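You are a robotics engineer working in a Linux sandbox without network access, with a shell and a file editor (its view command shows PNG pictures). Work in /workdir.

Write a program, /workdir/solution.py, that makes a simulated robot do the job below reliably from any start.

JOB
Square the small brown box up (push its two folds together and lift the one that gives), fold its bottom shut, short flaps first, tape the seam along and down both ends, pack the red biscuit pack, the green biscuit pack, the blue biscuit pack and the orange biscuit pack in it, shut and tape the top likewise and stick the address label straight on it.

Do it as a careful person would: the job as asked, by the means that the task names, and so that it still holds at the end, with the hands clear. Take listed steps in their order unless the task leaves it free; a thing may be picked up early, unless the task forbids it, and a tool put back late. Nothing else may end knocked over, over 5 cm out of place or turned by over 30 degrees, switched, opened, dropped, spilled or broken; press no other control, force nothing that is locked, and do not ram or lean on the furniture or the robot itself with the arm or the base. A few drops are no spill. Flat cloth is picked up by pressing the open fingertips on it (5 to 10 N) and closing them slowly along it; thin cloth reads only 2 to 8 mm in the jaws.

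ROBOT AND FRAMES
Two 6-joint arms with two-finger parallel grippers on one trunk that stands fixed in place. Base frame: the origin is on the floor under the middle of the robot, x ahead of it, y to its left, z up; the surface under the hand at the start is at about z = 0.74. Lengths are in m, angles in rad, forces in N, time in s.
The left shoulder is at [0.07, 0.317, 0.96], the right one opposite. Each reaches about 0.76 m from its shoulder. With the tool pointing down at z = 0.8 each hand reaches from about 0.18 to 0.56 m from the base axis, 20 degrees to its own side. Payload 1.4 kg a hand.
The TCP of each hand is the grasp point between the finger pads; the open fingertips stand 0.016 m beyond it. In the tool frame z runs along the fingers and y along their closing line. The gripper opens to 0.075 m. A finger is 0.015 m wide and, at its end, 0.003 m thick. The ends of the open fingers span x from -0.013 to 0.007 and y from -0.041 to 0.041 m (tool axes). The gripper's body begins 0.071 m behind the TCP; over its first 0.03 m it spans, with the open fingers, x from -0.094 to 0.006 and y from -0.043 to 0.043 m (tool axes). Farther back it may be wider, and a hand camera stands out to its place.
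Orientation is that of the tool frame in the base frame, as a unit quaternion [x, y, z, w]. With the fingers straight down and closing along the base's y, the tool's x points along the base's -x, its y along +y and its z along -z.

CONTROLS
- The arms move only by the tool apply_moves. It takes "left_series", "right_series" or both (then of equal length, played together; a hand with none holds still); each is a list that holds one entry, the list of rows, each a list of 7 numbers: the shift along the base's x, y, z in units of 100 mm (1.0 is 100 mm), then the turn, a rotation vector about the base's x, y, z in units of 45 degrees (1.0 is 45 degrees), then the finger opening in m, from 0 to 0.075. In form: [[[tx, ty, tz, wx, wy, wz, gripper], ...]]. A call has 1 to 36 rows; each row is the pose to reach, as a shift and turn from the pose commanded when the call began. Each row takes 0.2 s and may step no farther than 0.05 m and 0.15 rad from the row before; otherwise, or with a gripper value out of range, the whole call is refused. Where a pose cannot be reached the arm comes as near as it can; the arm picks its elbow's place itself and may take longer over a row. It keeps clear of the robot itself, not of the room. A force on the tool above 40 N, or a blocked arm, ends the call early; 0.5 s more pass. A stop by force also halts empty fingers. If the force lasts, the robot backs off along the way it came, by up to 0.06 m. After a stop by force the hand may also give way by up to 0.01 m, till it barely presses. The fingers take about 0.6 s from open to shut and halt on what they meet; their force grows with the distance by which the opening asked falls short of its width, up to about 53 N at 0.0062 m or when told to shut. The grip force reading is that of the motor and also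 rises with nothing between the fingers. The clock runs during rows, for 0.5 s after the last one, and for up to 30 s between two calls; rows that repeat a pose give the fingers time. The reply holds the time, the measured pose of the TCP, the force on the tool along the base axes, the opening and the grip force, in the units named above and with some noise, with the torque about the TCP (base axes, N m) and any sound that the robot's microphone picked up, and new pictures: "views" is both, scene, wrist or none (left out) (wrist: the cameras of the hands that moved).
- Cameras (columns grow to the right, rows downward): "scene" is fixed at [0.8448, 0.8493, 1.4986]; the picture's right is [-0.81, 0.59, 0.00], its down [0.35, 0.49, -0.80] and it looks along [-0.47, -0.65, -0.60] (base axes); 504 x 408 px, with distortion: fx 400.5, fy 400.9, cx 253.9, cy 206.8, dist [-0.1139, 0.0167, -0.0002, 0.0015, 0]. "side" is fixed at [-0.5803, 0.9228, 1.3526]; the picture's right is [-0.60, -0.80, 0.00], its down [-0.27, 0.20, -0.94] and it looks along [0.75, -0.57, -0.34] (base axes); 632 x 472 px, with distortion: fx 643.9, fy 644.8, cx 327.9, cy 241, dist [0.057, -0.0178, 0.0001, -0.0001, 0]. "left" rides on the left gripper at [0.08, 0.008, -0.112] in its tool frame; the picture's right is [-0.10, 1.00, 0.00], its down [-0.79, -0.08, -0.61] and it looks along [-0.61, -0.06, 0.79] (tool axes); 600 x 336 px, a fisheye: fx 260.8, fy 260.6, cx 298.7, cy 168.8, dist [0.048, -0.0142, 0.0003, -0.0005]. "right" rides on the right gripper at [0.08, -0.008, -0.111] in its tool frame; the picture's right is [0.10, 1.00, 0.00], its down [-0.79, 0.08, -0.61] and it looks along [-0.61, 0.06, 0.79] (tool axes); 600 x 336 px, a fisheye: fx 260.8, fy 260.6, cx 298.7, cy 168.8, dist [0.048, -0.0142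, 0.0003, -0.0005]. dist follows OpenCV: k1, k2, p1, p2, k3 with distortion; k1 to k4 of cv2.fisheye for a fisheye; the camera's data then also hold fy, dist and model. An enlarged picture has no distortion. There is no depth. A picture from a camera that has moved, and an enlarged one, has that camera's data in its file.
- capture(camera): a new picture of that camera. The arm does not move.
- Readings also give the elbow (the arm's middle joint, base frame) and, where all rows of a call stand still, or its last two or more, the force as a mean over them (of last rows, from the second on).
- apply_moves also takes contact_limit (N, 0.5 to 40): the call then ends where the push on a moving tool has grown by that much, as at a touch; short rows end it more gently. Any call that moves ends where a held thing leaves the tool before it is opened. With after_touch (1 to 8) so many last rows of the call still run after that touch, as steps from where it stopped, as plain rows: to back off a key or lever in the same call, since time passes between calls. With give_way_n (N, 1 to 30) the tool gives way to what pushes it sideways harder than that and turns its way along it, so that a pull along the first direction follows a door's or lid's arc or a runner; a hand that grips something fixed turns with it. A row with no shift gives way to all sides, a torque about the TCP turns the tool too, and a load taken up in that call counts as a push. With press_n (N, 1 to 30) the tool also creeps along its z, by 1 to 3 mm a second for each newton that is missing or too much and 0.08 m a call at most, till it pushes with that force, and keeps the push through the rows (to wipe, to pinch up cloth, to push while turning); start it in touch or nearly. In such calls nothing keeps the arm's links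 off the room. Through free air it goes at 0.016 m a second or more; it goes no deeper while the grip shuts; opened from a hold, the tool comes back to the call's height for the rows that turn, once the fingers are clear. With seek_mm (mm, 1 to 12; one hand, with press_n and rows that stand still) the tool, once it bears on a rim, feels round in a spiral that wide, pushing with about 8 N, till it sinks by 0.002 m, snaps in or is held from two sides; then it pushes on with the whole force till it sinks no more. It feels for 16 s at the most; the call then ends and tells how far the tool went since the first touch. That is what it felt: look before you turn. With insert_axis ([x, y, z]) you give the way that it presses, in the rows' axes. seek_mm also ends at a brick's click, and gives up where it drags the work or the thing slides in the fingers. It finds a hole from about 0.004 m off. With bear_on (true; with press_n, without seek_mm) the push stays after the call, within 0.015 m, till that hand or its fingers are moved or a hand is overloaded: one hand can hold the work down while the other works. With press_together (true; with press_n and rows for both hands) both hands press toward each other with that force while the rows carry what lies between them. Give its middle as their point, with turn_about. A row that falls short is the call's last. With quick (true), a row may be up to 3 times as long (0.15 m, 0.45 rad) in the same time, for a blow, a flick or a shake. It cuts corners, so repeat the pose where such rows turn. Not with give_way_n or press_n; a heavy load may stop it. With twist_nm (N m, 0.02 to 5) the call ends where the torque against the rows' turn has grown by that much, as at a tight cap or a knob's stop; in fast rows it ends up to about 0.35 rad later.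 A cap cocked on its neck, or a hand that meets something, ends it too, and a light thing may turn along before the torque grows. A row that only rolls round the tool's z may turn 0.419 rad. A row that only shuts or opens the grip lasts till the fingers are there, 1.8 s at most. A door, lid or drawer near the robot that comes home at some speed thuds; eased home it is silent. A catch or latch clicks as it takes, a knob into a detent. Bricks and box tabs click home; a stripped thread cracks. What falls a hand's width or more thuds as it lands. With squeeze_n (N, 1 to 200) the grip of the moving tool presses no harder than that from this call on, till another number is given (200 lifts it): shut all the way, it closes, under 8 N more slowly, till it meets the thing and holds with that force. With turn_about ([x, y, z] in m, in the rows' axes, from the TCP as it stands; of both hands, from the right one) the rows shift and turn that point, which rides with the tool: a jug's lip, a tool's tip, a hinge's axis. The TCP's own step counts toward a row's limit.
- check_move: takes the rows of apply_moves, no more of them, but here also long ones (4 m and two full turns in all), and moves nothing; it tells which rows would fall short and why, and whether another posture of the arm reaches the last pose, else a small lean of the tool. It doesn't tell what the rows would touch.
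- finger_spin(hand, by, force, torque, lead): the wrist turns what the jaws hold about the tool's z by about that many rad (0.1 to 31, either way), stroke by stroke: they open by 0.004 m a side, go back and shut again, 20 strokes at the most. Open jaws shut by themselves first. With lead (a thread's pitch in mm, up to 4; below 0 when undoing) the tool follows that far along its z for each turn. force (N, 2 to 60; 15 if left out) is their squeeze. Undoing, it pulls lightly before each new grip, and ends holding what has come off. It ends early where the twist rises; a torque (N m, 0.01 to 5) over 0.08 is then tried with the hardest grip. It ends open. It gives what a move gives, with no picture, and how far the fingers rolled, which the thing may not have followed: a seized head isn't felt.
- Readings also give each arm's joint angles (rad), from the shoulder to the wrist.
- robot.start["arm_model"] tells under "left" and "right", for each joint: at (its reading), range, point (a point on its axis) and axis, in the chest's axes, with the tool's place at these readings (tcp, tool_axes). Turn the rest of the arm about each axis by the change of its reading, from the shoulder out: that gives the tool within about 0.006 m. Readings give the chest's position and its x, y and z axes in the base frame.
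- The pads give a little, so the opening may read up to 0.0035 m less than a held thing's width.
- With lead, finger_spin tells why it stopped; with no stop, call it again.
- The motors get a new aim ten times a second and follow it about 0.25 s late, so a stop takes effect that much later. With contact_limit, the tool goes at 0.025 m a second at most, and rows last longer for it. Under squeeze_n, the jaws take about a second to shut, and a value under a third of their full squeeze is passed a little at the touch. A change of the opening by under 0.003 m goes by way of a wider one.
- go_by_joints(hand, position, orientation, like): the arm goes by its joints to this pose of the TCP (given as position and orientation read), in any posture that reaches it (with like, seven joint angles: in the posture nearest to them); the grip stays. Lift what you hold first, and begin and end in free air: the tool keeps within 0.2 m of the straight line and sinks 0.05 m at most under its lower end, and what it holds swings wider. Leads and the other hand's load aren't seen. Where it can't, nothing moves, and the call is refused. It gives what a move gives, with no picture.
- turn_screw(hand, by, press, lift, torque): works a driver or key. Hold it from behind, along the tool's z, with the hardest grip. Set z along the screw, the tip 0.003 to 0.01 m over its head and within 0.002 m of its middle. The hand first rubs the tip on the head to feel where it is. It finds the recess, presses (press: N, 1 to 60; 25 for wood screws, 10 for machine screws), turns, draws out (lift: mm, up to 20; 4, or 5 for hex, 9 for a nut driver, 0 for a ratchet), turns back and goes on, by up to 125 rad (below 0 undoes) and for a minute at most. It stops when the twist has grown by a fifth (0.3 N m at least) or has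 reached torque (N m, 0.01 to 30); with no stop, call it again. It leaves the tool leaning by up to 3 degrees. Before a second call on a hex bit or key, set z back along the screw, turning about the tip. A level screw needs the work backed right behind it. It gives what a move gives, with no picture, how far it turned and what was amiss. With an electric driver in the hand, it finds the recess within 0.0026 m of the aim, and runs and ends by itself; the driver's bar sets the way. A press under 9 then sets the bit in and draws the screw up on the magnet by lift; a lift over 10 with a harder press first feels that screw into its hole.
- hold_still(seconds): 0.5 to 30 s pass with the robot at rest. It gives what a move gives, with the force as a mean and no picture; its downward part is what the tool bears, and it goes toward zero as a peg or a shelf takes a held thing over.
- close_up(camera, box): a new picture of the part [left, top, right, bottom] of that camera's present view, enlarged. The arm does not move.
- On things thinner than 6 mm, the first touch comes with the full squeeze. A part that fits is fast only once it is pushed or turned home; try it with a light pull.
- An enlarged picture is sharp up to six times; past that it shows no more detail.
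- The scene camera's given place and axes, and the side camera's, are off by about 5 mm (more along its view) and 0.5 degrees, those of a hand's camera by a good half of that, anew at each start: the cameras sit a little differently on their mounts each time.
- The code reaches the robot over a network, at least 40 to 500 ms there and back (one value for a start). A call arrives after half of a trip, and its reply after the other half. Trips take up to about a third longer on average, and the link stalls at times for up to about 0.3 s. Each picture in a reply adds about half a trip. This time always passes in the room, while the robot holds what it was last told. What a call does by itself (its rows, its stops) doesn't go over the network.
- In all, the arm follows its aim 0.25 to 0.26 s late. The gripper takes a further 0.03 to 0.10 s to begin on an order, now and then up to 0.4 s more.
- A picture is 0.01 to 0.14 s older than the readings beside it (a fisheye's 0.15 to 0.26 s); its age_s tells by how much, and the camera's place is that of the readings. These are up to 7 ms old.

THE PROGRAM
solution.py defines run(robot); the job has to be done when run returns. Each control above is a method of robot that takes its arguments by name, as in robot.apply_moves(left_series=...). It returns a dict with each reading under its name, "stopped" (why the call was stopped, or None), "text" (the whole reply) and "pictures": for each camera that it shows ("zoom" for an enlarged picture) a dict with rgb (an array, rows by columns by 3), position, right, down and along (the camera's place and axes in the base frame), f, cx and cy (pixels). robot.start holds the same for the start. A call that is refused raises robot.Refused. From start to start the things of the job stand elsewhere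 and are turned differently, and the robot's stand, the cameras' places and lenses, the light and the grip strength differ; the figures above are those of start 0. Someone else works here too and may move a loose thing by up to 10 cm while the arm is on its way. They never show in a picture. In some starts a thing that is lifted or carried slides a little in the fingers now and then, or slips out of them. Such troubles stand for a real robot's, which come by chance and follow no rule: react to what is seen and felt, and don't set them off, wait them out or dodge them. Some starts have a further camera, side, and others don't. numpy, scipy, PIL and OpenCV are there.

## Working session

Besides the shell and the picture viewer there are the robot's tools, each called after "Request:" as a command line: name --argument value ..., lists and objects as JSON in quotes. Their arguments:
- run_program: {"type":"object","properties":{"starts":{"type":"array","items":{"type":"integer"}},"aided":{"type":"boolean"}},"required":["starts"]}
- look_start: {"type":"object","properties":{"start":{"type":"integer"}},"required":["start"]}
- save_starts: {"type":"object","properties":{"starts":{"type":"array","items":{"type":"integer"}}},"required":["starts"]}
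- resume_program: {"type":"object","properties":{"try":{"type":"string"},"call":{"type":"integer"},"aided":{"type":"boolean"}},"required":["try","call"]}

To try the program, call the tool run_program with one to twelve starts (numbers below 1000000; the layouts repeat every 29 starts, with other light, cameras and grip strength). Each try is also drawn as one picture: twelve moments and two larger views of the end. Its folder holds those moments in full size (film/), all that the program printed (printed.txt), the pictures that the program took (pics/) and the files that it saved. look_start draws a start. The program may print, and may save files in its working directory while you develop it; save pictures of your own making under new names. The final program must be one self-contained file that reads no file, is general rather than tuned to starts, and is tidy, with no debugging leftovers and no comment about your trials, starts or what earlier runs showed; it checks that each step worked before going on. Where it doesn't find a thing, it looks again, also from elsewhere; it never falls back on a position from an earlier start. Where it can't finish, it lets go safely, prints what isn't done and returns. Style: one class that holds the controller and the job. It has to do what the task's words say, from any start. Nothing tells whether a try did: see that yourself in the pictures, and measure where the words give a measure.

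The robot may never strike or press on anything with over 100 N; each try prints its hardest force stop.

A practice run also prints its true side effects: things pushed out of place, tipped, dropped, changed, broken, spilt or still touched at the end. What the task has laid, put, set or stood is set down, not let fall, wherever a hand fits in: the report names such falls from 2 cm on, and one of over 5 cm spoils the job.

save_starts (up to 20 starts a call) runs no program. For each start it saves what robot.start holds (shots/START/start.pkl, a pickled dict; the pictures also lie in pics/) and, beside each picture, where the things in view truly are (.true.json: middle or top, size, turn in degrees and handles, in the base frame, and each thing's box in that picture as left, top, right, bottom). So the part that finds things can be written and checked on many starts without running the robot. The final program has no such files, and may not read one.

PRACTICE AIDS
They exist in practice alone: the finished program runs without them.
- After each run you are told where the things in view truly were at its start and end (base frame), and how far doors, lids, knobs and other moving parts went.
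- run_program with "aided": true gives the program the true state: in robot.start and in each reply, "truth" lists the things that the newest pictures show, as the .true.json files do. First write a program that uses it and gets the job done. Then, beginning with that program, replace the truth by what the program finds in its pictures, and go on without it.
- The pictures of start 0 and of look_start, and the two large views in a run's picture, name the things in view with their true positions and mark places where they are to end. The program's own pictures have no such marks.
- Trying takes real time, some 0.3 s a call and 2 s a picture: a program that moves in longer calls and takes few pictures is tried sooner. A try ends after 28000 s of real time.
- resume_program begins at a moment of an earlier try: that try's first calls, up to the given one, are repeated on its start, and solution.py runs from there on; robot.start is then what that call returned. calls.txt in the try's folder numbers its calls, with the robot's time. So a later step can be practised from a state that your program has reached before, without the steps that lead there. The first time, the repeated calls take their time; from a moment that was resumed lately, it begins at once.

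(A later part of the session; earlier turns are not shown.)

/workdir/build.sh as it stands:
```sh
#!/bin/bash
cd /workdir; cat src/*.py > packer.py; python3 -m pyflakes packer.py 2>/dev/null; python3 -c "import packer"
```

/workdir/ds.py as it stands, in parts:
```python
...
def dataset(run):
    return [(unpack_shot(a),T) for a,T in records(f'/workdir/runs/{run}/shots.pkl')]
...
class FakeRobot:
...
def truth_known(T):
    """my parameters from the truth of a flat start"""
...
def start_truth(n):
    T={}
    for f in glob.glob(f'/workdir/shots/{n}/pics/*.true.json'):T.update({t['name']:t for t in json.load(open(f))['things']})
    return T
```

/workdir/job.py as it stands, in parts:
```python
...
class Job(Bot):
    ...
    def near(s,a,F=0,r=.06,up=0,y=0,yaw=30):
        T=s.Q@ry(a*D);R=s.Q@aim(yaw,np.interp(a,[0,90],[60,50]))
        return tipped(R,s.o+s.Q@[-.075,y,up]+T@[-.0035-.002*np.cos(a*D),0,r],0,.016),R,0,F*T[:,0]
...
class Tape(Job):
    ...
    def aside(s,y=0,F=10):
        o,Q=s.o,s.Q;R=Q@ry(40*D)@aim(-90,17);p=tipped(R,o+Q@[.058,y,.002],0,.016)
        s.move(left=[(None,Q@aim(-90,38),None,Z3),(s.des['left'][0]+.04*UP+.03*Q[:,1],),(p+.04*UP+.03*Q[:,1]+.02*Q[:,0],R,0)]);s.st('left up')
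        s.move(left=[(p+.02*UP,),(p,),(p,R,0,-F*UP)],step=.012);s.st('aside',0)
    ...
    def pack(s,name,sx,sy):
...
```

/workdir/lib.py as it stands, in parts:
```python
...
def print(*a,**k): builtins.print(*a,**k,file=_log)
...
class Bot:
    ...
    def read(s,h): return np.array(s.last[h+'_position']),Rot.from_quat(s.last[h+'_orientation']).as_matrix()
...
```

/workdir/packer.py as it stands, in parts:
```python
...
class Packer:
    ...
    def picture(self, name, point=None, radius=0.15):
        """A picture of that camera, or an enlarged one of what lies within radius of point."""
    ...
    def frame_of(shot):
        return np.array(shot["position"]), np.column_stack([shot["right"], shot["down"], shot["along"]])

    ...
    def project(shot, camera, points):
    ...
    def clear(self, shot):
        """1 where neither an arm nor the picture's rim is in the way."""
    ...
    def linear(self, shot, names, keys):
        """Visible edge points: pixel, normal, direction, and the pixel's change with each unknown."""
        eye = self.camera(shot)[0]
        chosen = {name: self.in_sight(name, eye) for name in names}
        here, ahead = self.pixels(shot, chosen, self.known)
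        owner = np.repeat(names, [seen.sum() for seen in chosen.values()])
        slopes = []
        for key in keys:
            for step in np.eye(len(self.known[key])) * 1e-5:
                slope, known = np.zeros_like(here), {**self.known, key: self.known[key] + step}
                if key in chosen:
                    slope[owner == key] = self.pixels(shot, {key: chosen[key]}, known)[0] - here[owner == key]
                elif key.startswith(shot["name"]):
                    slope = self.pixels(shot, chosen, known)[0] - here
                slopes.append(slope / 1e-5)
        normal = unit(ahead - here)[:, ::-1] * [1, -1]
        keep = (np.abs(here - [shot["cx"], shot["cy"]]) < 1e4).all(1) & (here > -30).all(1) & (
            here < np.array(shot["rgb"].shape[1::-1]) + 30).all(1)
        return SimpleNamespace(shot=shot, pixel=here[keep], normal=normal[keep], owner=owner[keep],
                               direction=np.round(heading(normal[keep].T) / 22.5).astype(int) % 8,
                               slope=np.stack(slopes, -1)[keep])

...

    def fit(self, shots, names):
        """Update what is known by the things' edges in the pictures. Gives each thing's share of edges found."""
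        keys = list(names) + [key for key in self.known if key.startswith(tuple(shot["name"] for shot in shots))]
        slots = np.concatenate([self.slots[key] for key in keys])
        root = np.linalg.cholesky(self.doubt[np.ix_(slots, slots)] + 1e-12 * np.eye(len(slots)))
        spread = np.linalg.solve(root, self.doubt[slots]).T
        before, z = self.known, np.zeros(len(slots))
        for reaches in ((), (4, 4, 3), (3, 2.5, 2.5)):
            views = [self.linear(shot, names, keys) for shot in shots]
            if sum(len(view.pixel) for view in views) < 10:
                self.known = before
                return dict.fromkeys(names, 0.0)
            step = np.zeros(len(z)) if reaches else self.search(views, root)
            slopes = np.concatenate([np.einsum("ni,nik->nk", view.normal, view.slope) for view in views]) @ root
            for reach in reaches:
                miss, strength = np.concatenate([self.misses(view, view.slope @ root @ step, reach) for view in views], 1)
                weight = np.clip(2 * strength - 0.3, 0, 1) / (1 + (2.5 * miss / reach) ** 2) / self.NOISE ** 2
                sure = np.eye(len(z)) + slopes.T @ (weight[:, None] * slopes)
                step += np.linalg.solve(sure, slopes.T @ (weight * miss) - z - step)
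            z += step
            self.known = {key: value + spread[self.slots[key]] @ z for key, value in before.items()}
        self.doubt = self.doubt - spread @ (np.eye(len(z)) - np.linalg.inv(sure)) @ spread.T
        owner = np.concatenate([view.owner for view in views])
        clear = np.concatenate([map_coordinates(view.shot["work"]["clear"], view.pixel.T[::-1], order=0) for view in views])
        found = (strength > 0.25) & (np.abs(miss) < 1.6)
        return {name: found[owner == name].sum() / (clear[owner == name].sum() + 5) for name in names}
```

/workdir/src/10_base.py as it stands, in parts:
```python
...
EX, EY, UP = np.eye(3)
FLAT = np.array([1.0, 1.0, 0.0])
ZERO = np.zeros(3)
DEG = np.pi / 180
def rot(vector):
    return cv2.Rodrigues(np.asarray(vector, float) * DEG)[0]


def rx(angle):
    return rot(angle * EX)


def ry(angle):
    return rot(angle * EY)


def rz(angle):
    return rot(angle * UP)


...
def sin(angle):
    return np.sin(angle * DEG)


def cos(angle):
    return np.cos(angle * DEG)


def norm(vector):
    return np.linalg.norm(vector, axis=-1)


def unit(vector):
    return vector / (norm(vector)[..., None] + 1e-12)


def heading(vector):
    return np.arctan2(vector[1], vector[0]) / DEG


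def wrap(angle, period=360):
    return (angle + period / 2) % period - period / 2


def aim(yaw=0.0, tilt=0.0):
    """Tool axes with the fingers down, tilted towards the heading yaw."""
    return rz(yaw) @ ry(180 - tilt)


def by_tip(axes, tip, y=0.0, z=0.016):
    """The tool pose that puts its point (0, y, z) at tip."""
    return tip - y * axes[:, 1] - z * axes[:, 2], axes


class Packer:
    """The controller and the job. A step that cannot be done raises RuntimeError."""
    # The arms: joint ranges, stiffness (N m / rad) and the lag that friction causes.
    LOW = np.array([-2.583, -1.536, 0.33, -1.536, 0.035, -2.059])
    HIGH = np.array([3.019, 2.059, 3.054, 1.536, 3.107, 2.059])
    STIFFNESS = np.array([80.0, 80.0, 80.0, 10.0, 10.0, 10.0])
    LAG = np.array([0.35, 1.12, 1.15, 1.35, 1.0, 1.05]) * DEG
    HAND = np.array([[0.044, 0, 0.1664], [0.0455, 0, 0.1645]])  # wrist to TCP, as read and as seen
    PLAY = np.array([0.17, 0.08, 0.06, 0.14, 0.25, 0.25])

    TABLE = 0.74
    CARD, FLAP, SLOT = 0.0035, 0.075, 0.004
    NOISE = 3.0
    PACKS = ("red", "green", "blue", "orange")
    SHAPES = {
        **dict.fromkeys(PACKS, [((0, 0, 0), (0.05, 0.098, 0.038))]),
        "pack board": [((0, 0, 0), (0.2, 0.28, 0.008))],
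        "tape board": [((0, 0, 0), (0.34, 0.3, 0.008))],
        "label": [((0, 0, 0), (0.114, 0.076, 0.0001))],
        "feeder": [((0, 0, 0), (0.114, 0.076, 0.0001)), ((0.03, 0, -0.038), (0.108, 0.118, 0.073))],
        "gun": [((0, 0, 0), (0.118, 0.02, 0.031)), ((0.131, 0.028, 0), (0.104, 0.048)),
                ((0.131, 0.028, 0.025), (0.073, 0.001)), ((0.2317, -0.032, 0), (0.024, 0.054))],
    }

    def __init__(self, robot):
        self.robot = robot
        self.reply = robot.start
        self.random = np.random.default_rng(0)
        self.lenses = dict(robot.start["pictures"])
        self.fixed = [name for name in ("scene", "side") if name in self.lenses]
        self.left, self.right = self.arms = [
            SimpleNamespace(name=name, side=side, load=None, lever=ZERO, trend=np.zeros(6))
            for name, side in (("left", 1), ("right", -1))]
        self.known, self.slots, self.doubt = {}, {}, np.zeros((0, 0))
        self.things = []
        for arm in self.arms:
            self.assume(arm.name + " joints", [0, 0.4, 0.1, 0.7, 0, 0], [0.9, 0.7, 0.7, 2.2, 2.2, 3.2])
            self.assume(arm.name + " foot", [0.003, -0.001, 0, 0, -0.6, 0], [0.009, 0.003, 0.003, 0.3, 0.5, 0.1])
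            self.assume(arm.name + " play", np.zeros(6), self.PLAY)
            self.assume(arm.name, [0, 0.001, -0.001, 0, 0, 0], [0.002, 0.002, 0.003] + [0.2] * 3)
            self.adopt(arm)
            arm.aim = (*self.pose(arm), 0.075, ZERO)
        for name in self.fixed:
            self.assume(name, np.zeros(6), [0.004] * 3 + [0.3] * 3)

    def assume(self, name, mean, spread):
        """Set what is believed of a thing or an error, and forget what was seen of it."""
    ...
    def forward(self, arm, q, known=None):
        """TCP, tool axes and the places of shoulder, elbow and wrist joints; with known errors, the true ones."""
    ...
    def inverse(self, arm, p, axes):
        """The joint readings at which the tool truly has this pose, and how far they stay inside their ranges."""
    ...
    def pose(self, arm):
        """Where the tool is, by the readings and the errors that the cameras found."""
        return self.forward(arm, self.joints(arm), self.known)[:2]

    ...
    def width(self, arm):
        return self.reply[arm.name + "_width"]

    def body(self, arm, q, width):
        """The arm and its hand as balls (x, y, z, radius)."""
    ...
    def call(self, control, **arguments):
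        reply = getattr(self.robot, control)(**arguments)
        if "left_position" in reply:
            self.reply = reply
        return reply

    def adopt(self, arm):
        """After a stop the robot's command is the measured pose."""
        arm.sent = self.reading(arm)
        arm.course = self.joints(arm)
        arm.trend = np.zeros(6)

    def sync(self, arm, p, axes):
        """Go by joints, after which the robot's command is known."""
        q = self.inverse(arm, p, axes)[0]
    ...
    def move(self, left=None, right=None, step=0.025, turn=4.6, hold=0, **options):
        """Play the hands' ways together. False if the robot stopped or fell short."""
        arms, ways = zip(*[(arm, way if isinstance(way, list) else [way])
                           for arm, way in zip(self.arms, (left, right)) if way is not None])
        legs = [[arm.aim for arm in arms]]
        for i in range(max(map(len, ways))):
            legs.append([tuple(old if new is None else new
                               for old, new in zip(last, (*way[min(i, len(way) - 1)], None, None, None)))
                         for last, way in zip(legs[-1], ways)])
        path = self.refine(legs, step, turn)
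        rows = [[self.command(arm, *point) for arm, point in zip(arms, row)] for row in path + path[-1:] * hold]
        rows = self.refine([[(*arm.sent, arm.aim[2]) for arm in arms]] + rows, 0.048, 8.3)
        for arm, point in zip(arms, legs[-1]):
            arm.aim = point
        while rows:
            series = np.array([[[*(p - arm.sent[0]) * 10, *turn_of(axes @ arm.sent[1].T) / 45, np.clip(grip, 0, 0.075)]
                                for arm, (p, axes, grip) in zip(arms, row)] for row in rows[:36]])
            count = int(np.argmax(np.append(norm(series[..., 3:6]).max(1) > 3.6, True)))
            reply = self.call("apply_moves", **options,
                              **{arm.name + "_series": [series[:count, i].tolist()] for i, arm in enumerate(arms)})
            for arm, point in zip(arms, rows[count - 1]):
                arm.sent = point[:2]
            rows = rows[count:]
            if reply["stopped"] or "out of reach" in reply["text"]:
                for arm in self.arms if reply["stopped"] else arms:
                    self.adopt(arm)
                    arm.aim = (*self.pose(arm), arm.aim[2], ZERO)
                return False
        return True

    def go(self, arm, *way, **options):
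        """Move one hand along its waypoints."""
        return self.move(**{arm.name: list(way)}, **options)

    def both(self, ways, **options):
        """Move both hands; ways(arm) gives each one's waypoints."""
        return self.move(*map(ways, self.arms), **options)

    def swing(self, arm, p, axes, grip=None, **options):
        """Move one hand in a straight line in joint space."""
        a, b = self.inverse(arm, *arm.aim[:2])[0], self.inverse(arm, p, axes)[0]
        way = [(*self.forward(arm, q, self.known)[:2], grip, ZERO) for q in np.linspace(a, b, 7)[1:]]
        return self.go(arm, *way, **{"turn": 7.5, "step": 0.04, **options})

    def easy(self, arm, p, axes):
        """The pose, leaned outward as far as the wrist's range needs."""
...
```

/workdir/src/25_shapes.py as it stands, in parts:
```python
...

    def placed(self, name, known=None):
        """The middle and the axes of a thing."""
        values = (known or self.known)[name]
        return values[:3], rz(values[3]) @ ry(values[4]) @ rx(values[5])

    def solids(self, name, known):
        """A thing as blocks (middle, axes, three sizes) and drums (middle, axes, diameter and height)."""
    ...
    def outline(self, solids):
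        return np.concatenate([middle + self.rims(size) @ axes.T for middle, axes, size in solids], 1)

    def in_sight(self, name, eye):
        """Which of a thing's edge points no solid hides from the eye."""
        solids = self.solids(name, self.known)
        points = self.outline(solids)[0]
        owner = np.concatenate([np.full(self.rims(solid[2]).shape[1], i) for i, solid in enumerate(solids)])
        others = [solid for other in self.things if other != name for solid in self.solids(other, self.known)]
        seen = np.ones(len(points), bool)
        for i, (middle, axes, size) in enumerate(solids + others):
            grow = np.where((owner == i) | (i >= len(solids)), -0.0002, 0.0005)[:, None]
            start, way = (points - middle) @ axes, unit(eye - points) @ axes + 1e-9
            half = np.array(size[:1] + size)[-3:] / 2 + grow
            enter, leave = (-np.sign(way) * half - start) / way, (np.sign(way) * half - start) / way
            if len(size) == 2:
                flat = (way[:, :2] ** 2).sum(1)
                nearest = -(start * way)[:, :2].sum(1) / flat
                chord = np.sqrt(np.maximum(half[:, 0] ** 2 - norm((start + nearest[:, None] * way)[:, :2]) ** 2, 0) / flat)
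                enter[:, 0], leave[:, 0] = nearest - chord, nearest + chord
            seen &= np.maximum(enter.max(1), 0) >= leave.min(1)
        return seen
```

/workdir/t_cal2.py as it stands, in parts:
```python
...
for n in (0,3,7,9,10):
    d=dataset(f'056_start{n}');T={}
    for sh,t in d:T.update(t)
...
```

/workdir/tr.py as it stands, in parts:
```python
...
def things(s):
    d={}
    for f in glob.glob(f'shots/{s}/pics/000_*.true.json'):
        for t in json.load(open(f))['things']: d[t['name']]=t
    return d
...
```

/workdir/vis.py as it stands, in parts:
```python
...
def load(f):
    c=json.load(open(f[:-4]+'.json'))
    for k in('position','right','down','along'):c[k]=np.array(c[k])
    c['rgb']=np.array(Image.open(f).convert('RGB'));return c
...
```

```bash
cd /workdir && python3 - <<'EOF'
from ds import *
for n in range(12):
    s=Packer(FakeRobot(n));T=start_truth(n);sh=s.lenses['scene'];row=[]
    for nm in [c+' biscuit pack' for c in s.PACKS]+['pack board']:
        if nm not in T:row.append('   -   ');continue
        t=T[nm];g=np.stack(np.meshgrid(np.linspace(-.4,.4,15),np.linspace(-.4,.4,9),[.5]),-1).reshape(-1,3)*t['size']
        if nm=='pack board':g[:,0]*=.1
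        u=s.project(sh,s.frame_of(sh),t['centre']+g@rz(t['yaw']).T).round().astype(int).clip(0,[503,407]);c=np.median(sh['rgb'][u[:,1],u[:,0]],0)
        row.append(str(cv2.cvtColor(c.astype(np.uint8)[None,None],cv2.COLOR_RGB2HSV)[0,0]))
    print(n,*row,*[(T[k]['centre'][:2],T[k]['yaw']) if k in T else None for k in('pack board','tape board','box leaflet','small brown box')],'side' in s.lenses,np.round(sh['position'],2))
EOF
```

```text
0 [  4 171 166] [ 58 105 122] [109 125  92] [ 16 190 173] [ 22 119  77] ([0.456, 0.477], 63.0) None None None True [0.84 0.85 1.5 ]
1 [  5 162 153] [ 55 100 120] [111 112 127] [ 15 179 199]    -    None None None ([0.444, 0.055], -90.0) True [0.96 1.01 1.69]
2 [  4 179 192] [ 59 101 144] [108 127 161] [ 16 181 237]    -    None None None ([0.502, 0.149], -77.0) True [0.09 0.88 1.92]
3 [  5 156 136] [ 61  80 137] [108 131 161] [ 16 168 203] [ 13 103  84] ([0.408, 0.483], 21.0) None None ([0.419, 0.136], -91.0) True [0.22 0.85 1.55]
4 [  6 172 188] [ 45  90 127] [114  97 150] [ 14 177 208] [ 13 133  96] ([0.472, 0.449], -89.0) None None ([0.465, 0.202], -98.0) True [0.26 0.94 1.47]
5 [  5 148 191] [ 50  95 151] [113  90 156] [ 16 171 225] [ 13 112  98] ([0.508, 0.4], 108.0) None None ([0.484, 0.071], -90.0) True [0.78 0.55 1.67]
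6 [  3 164 218] [ 61  94 166] [111 131 183] [ 15 174 239] [ 13 120 108] ([0.525, 0.523], -152.0) None None ([0.507, 0.176], -73.0) True [0.24 0.86 1.58]
7 [  4 177 192] [ 53  90 139] [110 113 170] [ 14 179 241]    -    None None None ([0.491, 0.137], -119.0) True [0.25 0.71 1.7 ]
8 [  4 187 172] [30 17 74] [109 120 128] [ 14 170 176] [ 16 110  90] ([0.44, 0.493], -147.0) ([0.477, -0.353], -89.0) None ([0.526, 0.084], -96.0) True [-0.02  0.76  2.05]
9 [  5 171 131] [ 56  93 110] [108 102 130] [ 16 181 175] [ 15 111  76] ([0.475, 0.4], -11.0) ([0.503, -0.453], -88.0) None ([0.49, 0.058], -118.0) True [0.31 0.59 1.77]
10 [  5 162 165] [ 50  96 117] [110  48 144] [ 13 135 217] [ 13 137  91] ([0.443, 0.418], -16.0) None None ([0.427, 0.123], -80.0) True [0.93 0.22 1.74]
11 [  5 174 186] [ 50 111 119] [106  96 127] [ 14 196 172] [177 104 133] ([0.443, 0.408], 169.0) None None ([0.432, 0.034], -14.0) True [1.04 0.37 1.69]
```

```bash
cd /workdir && python3 - <<'EOF'
p='/workdir/src/25_shapes.py';t=open(p).read()
t=t.replace("rz(values[3]) @ ry(values[4]) @ rx(values[5])","rz(values[3]) @ ry(values[4]) @ rx(values[5]) @ self.things[name]")
t=t.replace('''    def placed(self''','''    def expect(self, name, middle, yaw=0.0, stance=np.eye(3), spread=ON_TABLE, more=(), more_spread=()):
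        """Say where a thing should be. Its unknowns: middle, yaw, two tilts, then those of its shape."""
        self.things[name] = stance
        self.assume(name, [*middle, yaw, 0, 0, *more], [*spread, *more_spread])

    def placed(self''')
open(p,'w').write(t)
p='/workdir/src/10_base.py';t=open(p).read()
t=t.replace("self.things = []","self.things = {}")
t=t.replace('''    NOISE = 3.0
    PACKS = ("red", "green", "blue", "orange")
''','''    NOISE = 3.0
    ON_TABLE = (0.008, 0.008, 0.0005, 3, 0.2, 0.2)
    PACKS = {"red": (8, 12), "green": (110, 45), "blue": (218, 35), "orange": (30, 8)}  # hue and its leeway
''')
open(p,'w').write(t)
EOF
cat > src/35_find.py <<'EOF'
    # ------------------------------------------------------------------ finding things

    def tint(self, shot, name):
        """How strongly each pixel has the colour of that pack."""
        hue, leeway = self.PACKS[name]
        hsv = cv2.cvtColor(shot["rgb"].astype(np.float32), cv2.COLOR_RGB2HSV)
        tint = cv2.blur(hsv[..., 1] * hsv[..., 2] * np.exp(-(wrap(hsv[..., 0] - hue) / leeway) ** 2), (9, 9))
        return tint / max(np.percentile(tint, 99.7), 20)

    def scan(self, shots, name, radius, turn):
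        """The best few places and yaws for a thing within radius and turn of where it is expected."""
        start, found = self.known[name], []
        steps = np.arange(-radius, radius + 1e-6, 0.005)
        shifts = np.stack(np.meshgrid(steps, steps, [0]), -1).reshape(-1, 1, 3)
        tints = [self.tint(shot, name) if name in self.PACKS else None for shot in shots]
        reach = norm(self.outline(self.solids(name, self.known))[0] - start[:3]).max()
        for yaw in start[3] + np.linspace(-turn, turn, 1 + 2 * int(turn * DEG * reach / 0.008)):
            self.known[name] = np.r_[start[:3], yaw, start[4:]]
            scores = 0
            for shot, tint in zip(shots, tints):
                camera = self.camera(shot)
                points = self.outline(self.solids(name, self.known))[:, self.in_sight(name, camera[0], alone=True)]
                points = points[:, self.random.permutation(points.shape[1])[:140]]
                here, ahead = self.project(shot, camera, points)
                direction = np.round(heading((ahead - here).T) / 22.5 + 4).astype(int) % 8
                blur = max(1.5, round(0.0025 * shot["f"] / norm(start[:3] - camera[0])))
                pixel = self.project(shot, camera, points[0] + shifts)
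                scores = scores + self.score(shot, blur, direction, pixel) / len(here)
                if tint is not None:
                    inside = (pixel + pixel.mean(1, keepdims=True)) / 2
                    scores += 0.3 * map_coordinates(tint, inside[:, :20].T[::-1], order=0).mean(0)
            found += [(scores[i], np.r_[start[:3] + shifts[i, 0], yaw, start[4:]]) for i in np.argsort(-scores)[:6]]
        self.known[name], best = start, []
        for score, values in sorted(found, key=lambda item: -item[0]):
            if all(norm(values[:2] - other[:2]) > 0.012 or abs(wrap(values[3] - other[3])) > 10 for other in best):
                best.append(values)
        return best[:4]

    def find(self, shots, name, radius, turn):
        """Search widely for a thing; keep the place whose edges fit best, and give their share."""
        spread = np.sqrt(np.diag(self.doubt))[self.slots[name]]
        spread[[0, 1, 3]] = 0.004, 0.004, 2
        places, before, results = self.scan(shots, name, radius, turn), (self.known, self.doubt), []
        for values in places:
            self.known, self.doubt = dict(before[0]), before[1].copy()
            self.assume(name, values, spread)
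            results.append((self.fit(shots, [name])[name] - 0.02 * len(results), self.known, self.doubt))
        share, self.known, self.doubt = max(results, key=lambda result: result[0])
        return share

EOF
python3 - <<'EOF'
p='/workdir/src/25_shapes.py';t=open(p).read()
t=t.replace("def in_sight(self, name, eye):","def in_sight(self, name, eye, alone=False):").replace("for other in self.things if other != name for solid in self.solids(other, self.known)]","for other in self.things if other != name and not alone\n                  for solid in self.solids(other, self.known)]")
open(p,'w').write(t)
EOF
./build.sh; cat > t_find.py <<'EOF'
from ds import *
def err(s,K,k):
    e=s.known[k][:4]-K[k][:4];return f"{k}:{np.round(e[:2]*1e3).astype(int)},{wrap(e[3],360 if k in('box','gun','feeder') else 180):.1f}"
for n in (0,3,7,9,10):
    d=dataset(f'056_start{n}');T={}
    for sh,t in d:T.update(t)
    K=truth_known(T)
    for cam,i0 in(('scene',1),('side',4)):
        s=Packer(FakeRobot(n));B,P,G=[[x[0]] for x in d[i0:i0+3]];out=[];t0=time.time()
        def go(sh,k,r,t):q=s.find(sh,k,r,t);out.append(f"{err(s,K,k)} q{q:.2f}")
        s.expect('gun',(.39,-.3,.777),5);go(G,'gun',.16,30)
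        g=s.known['gun'];s.expect('feeder',(g[0]+.14,g[1]-.135,.823));go(G,'feeder',.12,25)
        s.expect('tape board',(g[0]+.095,g[1]-.055,.744));go(G,'tape board',.1,15)
        s.expect('box',(.47,.06,.7462),0,ry(-90),more=[-88]+[0]*8,more_spread=[.3]*9);go(B,'box',.14,180)
        for k in s.PACKS:s.expect(k,(.47,.46,.767));go(P,k,.2,90)
        s.expect('pack board',[*np.mean([s.known[k][:2] for k in s.PACKS],0),.744]);go(P,'pack board',.04,90)
        print(n,cam,round(time.time()-t0),*out,sep=' | ')
EOF
python3 t_find.py
```

```text
0 | scene | 10 | gun:[2 4],1.2 q0.69 | feeder:[4 8],0.3 q0.94 | tape board:[ 6 10],0.6 q0.83 | box:[5 6],0.7 q0.85 | red:[2 5],-0.1 q0.93 | green:[2 4],-1.4 q0.86 | blue:[3 4],0.8 q0.90 | orange:[3 3],-0.2 q0.82 | pack board:[5 2],0.0 q0.83
0 | side | 10 | gun:[-8 -1],0.2 q0.79 | feeder:[-10   1],0.3 q0.94 | tape board:[56  2],-1.0 q0.85 | box:[-8  2],0.2 q0.72 | red:[-89 150],9.2 q0.91 | green:[-7  0],1.4 q0.72 | blue:[-3 -1],0.5 q0.88 | orange:[-3 -2],0.2 q0.93 | pack board:[-6 -1],-0.3 q0.94
3 | scene | 9 | gun:[-2 -5],1.0 q0.69 | feeder:[-4 -3],-0.4 q0.95 | tape board:[-4 -1],-0.3 q0.93 | box:[-4  0],0.6 q0.86 | red:[-4  1],0.3 q0.93 | green:[-3  1],-0.4 q0.77 | blue:[-3  2],0.6 q0.90 | orange:[-2  2],0.4 q0.90 | pack board:[-3  1],-0.4 q0.96
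3 | side | 9 | gun:[ 3 -2],3.4 q0.88 | feeder:[-95 -95],20.6 q0.71 | tape board:[-4  9],-1.5 q0.82 | box:[0 5],0.7 q0.87 | red:[1 6],7.6 q0.58 | green:[0 5],1.9 q0.77 | blue:[1 3],0.8 q0.86 | orange:[1 4],0.3 q0.89 | pack board:[0 4],-0.2 q0.97
7 | scene | 9 | gun:[-9  6],0.5 q0.77 | feeder:[-10  12],-0.7 q0.94 | tape board:[-14   9],-0.3 q0.85 | box:[-9  3],-0.3 q0.75 | red:[-11  -1],-0.8 q0.88 | green:[-12   1],-1.8 q0.87 | blue:[-10   1],0.1 q0.83 | orange:[-8  0],-1.1 q0.87 | pack board:[-9  1],-0.1 q0.96
7 | side | 9 | gun:[ 1 -3],0.6 q0.75 | feeder:[ 0 -2],-0.0 q0.93 | tape board:[-1 -1],0.1 q0.87 | box:[-1 -1],0.0 q0.81 | red:[ 0 -1],-0.4 q0.85 | green:[-1  1],2.3 q0.73 | blue:[-2  0],0.4 q0.85 | orange:[-2  0],-0.9 q0.83 | pack board:[-1 -1],0.3 q0.95
9 | scene | 10 | gun:[  2 -14],0.6 q0.72 | feeder:[  3 -13],0.2 q0.97 | tape board:[  3 -12],0.3 q0.93 | box:[ 1 -8],-0.1 q0.79 | red:[ 0 -9],0.0 q0.90 | green:[ 1 -9],-1.4 q0.81 | blue:[ 1 -9],1.0 q0.92 | orange:[ 1 -9],-0.1 q0.92 | pack board:[  0 -10],-0.3 q0.88
9 | side | 10 | gun:[2 9],-0.8 q0.83 | feeder:[ 4 10],0.6 q0.93 | tape board:[ 4 12],0.7 q0.78 | box:[1 8],0.2 q0.77 | red:[1 6],0.4 q0.79 | green:[1 7],3.7 q0.79 | blue:[2 5],0.8 q0.86 | orange:[1 8],0.1 q0.90 | pack board:[47 39],89.7 q0.64
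10 | scene | 10 | gun:[ 1 -6],-0.5 q0.71 | feeder:[ 1 -6],-0.1 q0.90 | tape board:[ 2 -7],0.5 q0.84 | box:[ 3 -5],0.1 q0.91 | red:[  2 -11],-1.5 q0.84 | green:[-2 -9],0.9 q0.77 | blue:[ -3 -10],-0.5 q0.87 | orange:[-3 -9],1.7 q0.85 | pack board:[ -4 -10],0.1 q0.93
10 | side | 10 | gun:[ -98 -101],-28.5 q0.47 | feeder:[-193   -5],-3.7 q0.55 | tape board:[ 0 -6],-0.2 q0.85 | box:[ 2 -5],0.4 q0.83 | red:[  7 -65],-69.3 q0.56 | green:[  6 -73],-71.7 q0.39 | blue:[ 6 11],-1.3 q0.74 | orange:[20  7],-4.3 q0.48 | pack board:[ 0 -7],-0.6 q0.74
```

```bash
cd /workdir && cat > t_design.py <<'EOF'
from ds import *
rng=np.random.default_rng(1);S=[]
for n in (7,9,10):
    d=dataset(f'056_start{n}');T={}
    for sh,t in d:T.update(t)
    s=Packer(FakeRobot(n));K=truth_known(T)
    for k,v in K.items():
        if k=='box':s.expect(k,v[:3],v[3],ry(-90),(.004,.004,.0005,1,.2,.2),v[6:],[.3]*9)
        else:s.expect(k,v[:3],v[3],spread=(.004,.004,.0005,1,.2,.2))
    S.append((s,{h:next(x for x,t in d if x['name']==h) for h in('left','right')}))
s=S[0][0];a=s.right
def safe(q):
    B=s.body(a,q,.075);H=B[:-30]
    return (B[:,2]-B[:,3]).min()>.865 and (B[:,0]+B[:,3]).max()<.59 and (np.maximum(H[:,0]-.16,H[:,2]-.91)-H[:,3]).min()>0 and (B[:,1]-B[:,3]).min()>-.42 and (B[:,1]+B[:,3]).max()<.2
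Q=[];sh=S[0][1]['right']
while len(Q)<260:
    p=rng.uniform([.2,-.38,.87],[.52,.1,1.1]);R=aim(rng.uniform(-180,180),rng.uniform(0,65))@rz(rng.uniform(-180,180));q,m=s.inverse(a,p,R);q=np.round(q/DEG/5)*5*DEG
    if m<.15 or not safe(q):continue
    p,R=s.forward(a,q)[:2];cam=(p+R@sh['mount'][0],R@sh['mount'][1]);u=s.project(sh,cam,np.array([.46,rng.choice([.05,.05,-.2]),.75]))
    if 170<u[0]<430 and 50<u[1]<150:Q.append(q)
cases=[]
for s,shots in S:
  for a in s.arms:
    h=a.name;keys=list(s.things)+[h+' joints',h+' foot',h,h+' play'];sl=np.concatenate([s.slots[k] for k in keys]);P0=s.doubt[np.ix_(sl,sl)];I=[]
    for q in Q:
        sh=dict(shots[h],joints=dict(shots[h]['joints'],**{h:q}));v=s.linear(sh,list(s.things),keys);m=s.clear(sh);ok=map_coordinates(m,v.pixel.T[::-1],order=0)>.5
        J=np.einsum('ni,nik->nk',v.normal,v.slope)[ok];L=J.T@J*.5/9;L[-6:,-6:]+=np.diag(1/s.PLAY**2);I.append((L[:-6,:-6]-L[:-6,-6:]@np.linalg.solve(L[-6:,-6:],L[-6:,:-6]),ok.sum()))
    W=[]
    for p,R in [((.36,.2,.76),rx(-25)@aim()),((.43,.12,.88),ry(-30)@rx(-55)@aim()),((.43,.08,.84),aim(-90,20)),((.45,.45,.78),aim(-90,0)),((.45,.0,.8),aim(-90,5)),((.38,.35,.78),aim(0,15)),((.45,.42,.82),aim(0,60)@rz(90)),((.45,.1,.93),aim(-30,60))]:
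        q=s.inverse(s.left,np.array(p),R)[0];J=np.zeros((3,len(sl)-6));i=0
        for k in keys[:-1]:
            for e in np.eye(len(s.known[k])):
                if k.startswith(h):J[:,i]=(s.forward(a,q,{**s.known,k:s.known[k]+1e-5*e})[0]-s.forward(a,q,s.known)[0])/1e-5
                i+=1
        W.append(J)
    cases.append((np.linalg.inv(P0[:-6,:-6]),I,np.vstack(W)))
def cost(sel):return np.mean([np.sqrt(np.trace(W@np.linalg.solve(L0+sum(I[i][0] for i in sel),W.T))/8)*1e3 for L0,I,W in cases])
good=[i for i in range(len(Q)) if min(c[1][i][1] for c in cases)>120];print(len(good))
sel=[]
for k in range(6):
    sel.append(min(good,key=lambda i:cost(sel+[i])))
    for j in range(len(sel)):sel[j]=min(good,key=lambda i:cost(sel[:j]+[i]+sel[j+1:]))
    print(k+1,round(cost(sel),2),[(Q[i]/DEG).round().astype(int).tolist() for i in sel],[min(c[1][i][1] for c in cases) for i in sel])
pickle.dump([Q[i] for i in sel],open('design.pkl','wb'))
EOF
time python3 t_design.py; grep -n "open\|\] 14\|\] 18\|\] 22\|\] 10\|sq \|up:\|over\|rest\|back" runs/027*/log.txt | cut -c1-200 | head -30
```

```text
260
1 5.56 [[15, 30, 80, 65, 80, 35]] [np.int64(664)]
2 3.96 [[-10, 35, 100, 75, 30, 5], [45, 25, 90, 55, 130, -85]] [np.int64(601), np.int64(497)]
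3 3.35 [[-10, 35, 100, 75, 30, 5], [75, 40, 75, 80, 135, -90], [15, -10, 135, 25, 115, -10]] [np.int64(601), np.int64(678), np.int64(642)]
4 3.02 [[-10, 35, 100, 75, 30, 5], [60, 20, 115, 55, 145, -75], [-10, -10, 130, 35, 65, -25], [85, 30, 85, 65, 140, 105]] [np.int64(601), np.int64(696), np.int64(925), np.int64(1119)]
5 2.84 [[-10, 35, 100, 75, 30, 5], [60, 20, 115, 55, 145, -75], [-10, -10, 130, 35, 65, -25], [85, 30, 85, 65, 140, 105], [40, 50, 40, 75, 85, -95]] [np.int64(601), np.int64(696), np.int64(925), np.int64(1119), np.int64(393)]
6 2.71 [[-10, 35, 100, 75, 30, 5], [60, 20, 115, 55, 145, -75], [-10, -10, 130, 35, 65, -25], [85, 30, 85, 65, 140, 105], [20, 0, 150, -20, 60, 85], [25, 50, 60, 75, 65, 85]] [np.int64(601), np.int64(696), np.int64(925), np.int64(1119), np.int64(290), np.int64(194)]
15:[17] sq L p=[0.351 0.238 0.753] dp=[-1 -2  0] dr=[-2.1  0.3  0.2] F=[4.3, 10.4, 10.5] w=0.0 
16:[17] sq R p=[ 0.353 -0.138  0.764] dp=[1 2 1] dr=[-2.1  1.  -1. ] F=[4.0, -7.7, 9.3] w=0.015 
17:[19] 10: c=[0.356 0.044 0.757] X=[ 0.02 -1.    0.02] Z=[-1.   -0.02  0.  ] th=2.0 Bb=0 Bt=0 Fb=0 Ft=0 Lb=0 Lt=0
18:[21] 14: c=[0.356 0.044 0.759] X=[ 0.02 -1.    0.03] Z=[-1.   -0.02  0.  ] th=2.0 Bb=0 Bt=0 Fb=0 Ft=0 Lb=0 Lt=0
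19:[23] 18: c=[0.356 0.044 0.759] X=[ 0.02 -1.    0.03] Z=[-1.   -0.02  0.  ] th=2.0 Bb=0 Bt=0 Fb=0 Ft=0 Lb=0 Lt=0
20:[25] 22: c=[0.356 0.044 0.759] X=[ 0.02 -1.   -0.03] Z=[-1.   -0.02  0.  ] th=10.6 Bb=0 Bt=0 Fb=0 Ft=0 Lb=0 Lt=0
21:[25] open L p=[0.35  0.235 0.754] dp=[-2 -5  1] dr=[-2.6  0.3 -0. ] F=[2.7, 20.7, 10.7] w=0.0 
22:[25] open R p=[ 0.357 -0.133  0.789] dp=[4 7 2] dr=[-0.4 -0.7 -0.7] F=[-0.2, -18.3, -3.2] w=0.0163 
23:[27] up: c=[0.354 0.118 0.824] X=[ 0.01 -1.   -0.05] Z=[-1.   -0.01  0.  ] th=93.8 Bb=0 Bt=0 Fb=0 Ft=0 Lb=0 Lt=4
27:[33] over: c=[0.36  0.208 0.797] X=[ 0.02 -1.    0.  ] Z=[-1.   -0.02  0.  ] th=135.0 Bb=0 Bt=0 Fb=0 Ft=0 Lb=0 Lt=1 Rb=0
30:[36] back: c=[0.351 0.118 0.818] X=[ 0.02 -1.    0.  ] Z=[-1.   -0.02 -0.  ] th=99.6 Bb=0 Bt=0 Fb=0 Ft=0 Rb=0
31:[38] rest: c=[0.351 0.098 0.818] X=[ 0.02 -1.    0.  ] Z=[-1.   -0.02 -0.  ] th=84.1 Bb=0 Bt=0 Lb=0 Lt=1 Rb=0
real	1m36.964s
user	3m6.451s
sys	0m0.363s
```

```bash
cd /workdir && python3 - <<'EOF'
p='/workdir/src/10_base.py';t=open(p).read()
t=t.replace('''def by_tip(''','''def inward(arm, tilt, forward=0.0):
    """Tool axes with the fingers down, tilted towards the other hand and then forward."""
    return ry(-forward) @ rx(-arm.side * tilt) @ aim()


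def by_tip(''')
t=t.replace('''        """Play the hands' ways together. False if the robot stopped or fell short."""''','''        """Play the hands' ways together."""''')
t=t.replace('''                for arm in self.arms if reply["stopped"] else arms:
                    self.adopt(arm)
                    arm.aim = (*self.pose(arm), arm.aim[2], ZERO)
                return False
        return True
''','''                for arm in self.arms if reply["stopped"] else arms:
                    self.adopt(arm)
                raise RuntimeError(reply["stopped"] or "a pose is out of reach")
''')
t=t.replace('''        arm.trend = np.zeros(6)

    def sync''','''        arm.trend = np.zeros(6)
        arm.aim = (*self.pose(arm), arm.aim[2], ZERO)

    def sync''')
t=t.replace('''            self.adopt(arm)
            arm.aim = (*self.pose(arm), 0.075, ZERO)
''','''            self.adopt(arm)
''').replace("load=None, lever=ZERO, trend=np.zeros(6))","aim=(None, None, 0.075, ZERO), load=None, lever=ZERO)")
t=t.replace("return self.move(**{arm.name","self.move(**{arm.name").replace("return self.move(*map","self.move(*map").replace("return self.go(arm, *way, **{","self.go(arm, *way, **{")
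t=t.replace('''    NOISE = 3.0
''','''    ROLLER = np.array([0.2317, -0.032, 0])  # in the gun's frame: x along the handle, z towards the hub
    NOISE = 3.0
''').replace("((0.2317, -0.032, 0), (0.024, 0.054))","(ROLLER, (0.024, 0.054))")
t=t.replace('''    PACKS = {''','''    IN_HAND = (0.004, 0.004, 0.004, 3, 3, 3)
    PACKS = {''')
t=t.replace('''    TABLE = 0.74
''','''    CALIBRATION = [(-10, -10, 130, 35, 65, -25), (-10, 35, 100, 75, 30, 5), (40, 50, 40, 75, 85, -95),
                   (60, 20, 115, 55, 145, -75), (85, 30, 85, 65, 140, 105)]

    TABLE = 0.74
''')
open(p,'w').write(t)

p='/workdir/src/30_fit.py';t=open(p).read()
a=t.index("        self.doubt = self.doubt - spread")
t=t[:a]+'''        clear = np.concatenate([map_coordinates(view.shot["work"]["clear"], view.pixel.T[::-1], order=0)
                                for view in views])
        share = ((strength > 0.25) & (np.abs(miss) < 1.6)).sum() / (clear.sum() + 8)
        if share < least:
            self.known = before
        else:
            self.doubt = self.doubt - spread @ (np.eye(len(z)) - np.linalg.inv(sure)) @ spread.T
        return share

'''
t=t.replace('def fit(self, shots, names):','def fit(self, shots, names, least=0.0):').replace("Gives each thing's share of edges found.","Gives the share of edges found.").replace("return dict.fromkeys(names, 0.0)","return 0.0")
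t=t.replace("owner=owner[keep],\n","\n").replace("normal=normal[keep], \n","normal=normal[keep],\n")
t=t.replace('''(np.abs(here - [shot["cx"], shot["cy"]]) < 1e4).all(1) & (here > -30).all(1) & (
            here < np.array(shot["rgb"].shape[1::-1]) + 30).all(1)''','''((here > -30) & (here < np.array(shot["rgb"].shape[1::-1]) + 30)).all(1)''')
open(p,'w').write(t)

p='/workdir/src/35_find.py';t=open(p).read()
a=t.index("        self.known[name], best = start, []")
t=t[:a]+'''        self.known[name], best = start, []
        found.sort(key=lambda item: -item[0])
        for score, values in found:
            if score >= 0.75 * found[0][0] and all(
                    norm(values[:2] - other[:2]) > 0.012 or abs(wrap(values[3] - other[3])) > 10 for other in best):
                best.append(values)
        return best[:4]

    def find(self, shots, name, radius=0.0, turn=0.0):
        """Fit a thing where it is expected and, if that is poor, search round about. Gives the share of edges found."""
        known, doubt = self.known, self.doubt
        results = [] if turn > 45 else [(self.fit(shots, [name]), self.known, self.doubt)]
        if radius and not (results and results[0][0] > 0.78):
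            spread = np.sqrt(np.diag(doubt))[self.slots[name]]
            spread[[0, 1, 3]] = 0.004, 0.004, 2
            self.known = dict(known)
            for values in self.scan(shots, name, radius, turn):
                self.known, self.doubt = dict(known), doubt.copy()
                self.assume(name, values, spread)
                results.append((self.fit(shots, [name]) - 0.02 * len(results), self.known, self.doubt))
        share, self.known, self.doubt = max(results + [(self.SURE, known, doubt)], key=lambda result: result[0])
        return share if share > self.SURE else 0.0

    def shots(self, cameras, point=None, radius=0.2):
        """Pictures of the resting robot's cameras, those of the fixed ones enlarged round point."""
        self.call("hold_still", seconds=0.5)
        for arm in self.arms:
            self.assume(arm.name + " play", np.zeros(6), self.PLAY)
        return [self.picture(name, point if name in self.fixed else None, radius) for name in cameras]

    def glance(self, name, cameras=("scene", "left", "right"), radius=0.0):
        """Look for a thing from where the hands are."""
        if radius and "scene" not in cameras:
            return self.glance(name, cameras) or self.glance(name, (*self.fixed, *cameras), radius)
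        points = self.outline(self.solids(name, self.known))[0]
        middle = (points.min(0) + points.max(0)) / 2
        shots = self.shots(cameras, middle, norm(points - middle).max() + 0.03 + radius / 2)
        return self.find(shots, name, radius, 30)

    def see(self, name, cameras=("scene", "left", "right")):
        """Look for a thing that may have been moved, if need be with the hands out of the way."""
        if not self.glance(name, cameras, 0.12):
            self.stand_back()
            if not self.glance(name, (*self.fixed, "left", "right"), 0.16):
                raise RuntimeError(f"cannot find the {name}")

    def come_to(self, name, cameras, move):
        """Move up to a thing and look at it again, until it is where it was thought to be."""
        for _ in range(4):
            values = self.known[name]
            self.assume(name, values, np.maximum(self.ON_TABLE, 0).tolist() + [1.0] * (len(values) - 6))
            move()
            aims = [arm.aim for arm in self.arms]
            self.see(name, cameras)
            change = self.known[name] - values
            if norm(change[:2]) < 0.015 and abs(change[3]) < 8 and all(
                    arm.aim is aimed for arm, aimed in zip(self.arms, aims)):
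                return
        raise RuntimeError(f"the {name} does not stay in its place")

    # ------------------------------------------------------------------ holding things

    def grasped(self, arm, name, weight, centre=ZERO):
        """Note the tool's pose in the frame of the thing that it holds."""
        (p, axes), (middle, frame) = self.pose(arm), self.placed(name)
        arm.grasp = frame.T @ (p - middle), frame.T @ axes
        arm.load = weight, arm.grasp[1].T @ (centre - arm.grasp[0])

    @staticmethod
    def carrying(arm, place, frame, point=ZERO):
        """The tool pose that puts that point of the held thing at place."""
        return place + frame @ (arm.grasp[0] - point), frame @ arm.grasp[1]

    def carried(self, arm, point=ZERO):
        """Where that point of the held thing is, and the thing's axes."""
        p, axes = self.pose(arm)
        frame = axes @ arm.grasp[1].T
        return p + frame @ (point - arm.grasp[0]), frame

    def check_grasp(self, arm, name, cameras):
        """See how the thing sits in the fingers now."""
        weight, centre = arm.load[0], arm.grasp[0] + arm.grasp[1] @ arm.load[1]
        for scale in (1, 3):
            middle, frame = self.carried(arm)
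            self.expect(name, middle, 0, frame, scale * np.array(self.IN_HAND))
            if self.width(arm) > 0.01 and self.glance(name, cameras):
                return self.grasped(arm, name, weight, centre)
        raise RuntimeError(f"the {name} is not in the hand")

    def let_go(self, arm, opening):
        arm.load, arm.lever = None, ZERO
        self.go(arm, (), hold=1)
        self.go(arm, (None, None, opening), hold=2)

'''
t=t.replace("np.maximum(self.ON_TABLE, 0).tolist() + [1.0] * (len(values) - 6)","self.ON_TABLE + (1,) * (len(values) - 6)")
open(p,'w').write(t)
p='/workdir/src/10_base.py';t=open(p).read()
t=t.replace('''    NOISE = 3.0
''','''    NOISE = 3.0  # px, of one edge point
    SURE = 0.55  # the share of its edges by which a thing counts as seen
''');open(p,'w').write(t)
EOF
cat > src/40_start.py <<'EOF'
    # ------------------------------------------------------------------ getting ready

    def park(self):
        self.sync(self.left, np.array([0.09, 0.58, 0.99]), aim(86, 12))
        self.sync(self.right, np.array([0.25, -0.33, 1.02]), aim(-8, 15))

    def watch(self, arm):
        """The pose from which a hand's camera overlooks the middle of the table."""
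        return np.array([0.28, 0.26 * arm.side, 1.0]), aim(-35 * arm.side, 25)

    def stand_back(self):
        """Lift both hands clear and take them to their watching poses."""
        for arm in self.arms:
            p, axes = arm.aim[:2]
            back = p - 0.03 * axes[:, 2]
            high = back * FLAT + max(back[2], 0.96) * UP
            self.go(arm, (back, None, None, ZERO), self.easy(arm, high, axes))
        for arm in self.arms:
            self.swing(arm, *self.watch(arm))
            self.sync(arm, *self.watch(arm))

    def expect_box(self, at, yaw, lying=0, rack=0.0, upper=(0, 0, 0, 0), lower=0, loose=(3, 3, 3, 3), doubt=1.0):
        """The box stands on its lower flaps, or lies with its upper end towards (-1) or away from (1) the robot."""
        height = self.CARD + 0.075 * cos(rack) if lying else 0.05 if lower else 0.048 + self.FLAP
        flat = abs(rack) > 80
        spread = np.array([0.008, 0.008, 0.001, 3, 0.4, 0.4]) * [doubt, doubt, 1, doubt, 1, 1]
        self.expect("box", [*at[:2], self.TABLE + height], yaw, ry(90 * lying), spread, [rack, *upper] + [lower] * 4,
                    [0.5] * 9 if flat else [1.5 if lower else 4, *loose] + [1.5] * 4)

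    def search_table(self, name, area, radius, turn):
        """Find a thing for the first time, near the pictures' area or else with all cameras."""
        if self.find(area, name, radius, turn):
            return
        for arm in self.arms:
            self.sync(arm, *self.watch(arm))
        found = self.find(self.shots((*self.fixed, "left", "right"), self.known[name][:3], 0.35), name, radius + 0.1, turn)
        self.park()
        if not found:
            raise RuntimeError(f"cannot find the {name}")

    def survey(self):
        """Find everything on the table."""
        self.park()
        area = self.shots(["scene"], np.array([0.48, -0.35, 0.78]), 0.26)
        self.expect("gun", (0.39, -0.3, 0.777), 5)
        self.search_table("gun", area, 0.16, 46)
        x, y = self.known["gun"][:2]
        self.expect("feeder", (x + 0.14, y - 0.135, 0.823))
        self.search_table("feeder", area, 0.12, 46)
        self.expect("tape board", (x + 0.095, y - 0.055, 0.744))
        self.search_table("tape board", area, 0.1, 46)
        area = self.shots(["scene"], np.array([0.47, 0.06, 0.75]), 0.27)
        self.expect_box((0.47, 0.06), 0, -1, -88)
        self.search_table("box", area, 0.14, 180)
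        area = self.shots(["scene"], np.array([0.47, 0.46, 0.77]), 0.24)
        for name in self.PACKS:
            self.expect(name, (0.47, 0.46, 0.767))
            self.search_table(name, area, 0.2, 90)
        self.expect("pack board", [*np.mean([self.known[name][:2] for name in self.PACKS], 0), 0.744])
        self.search_table("pack board", area, 0.05, 90)

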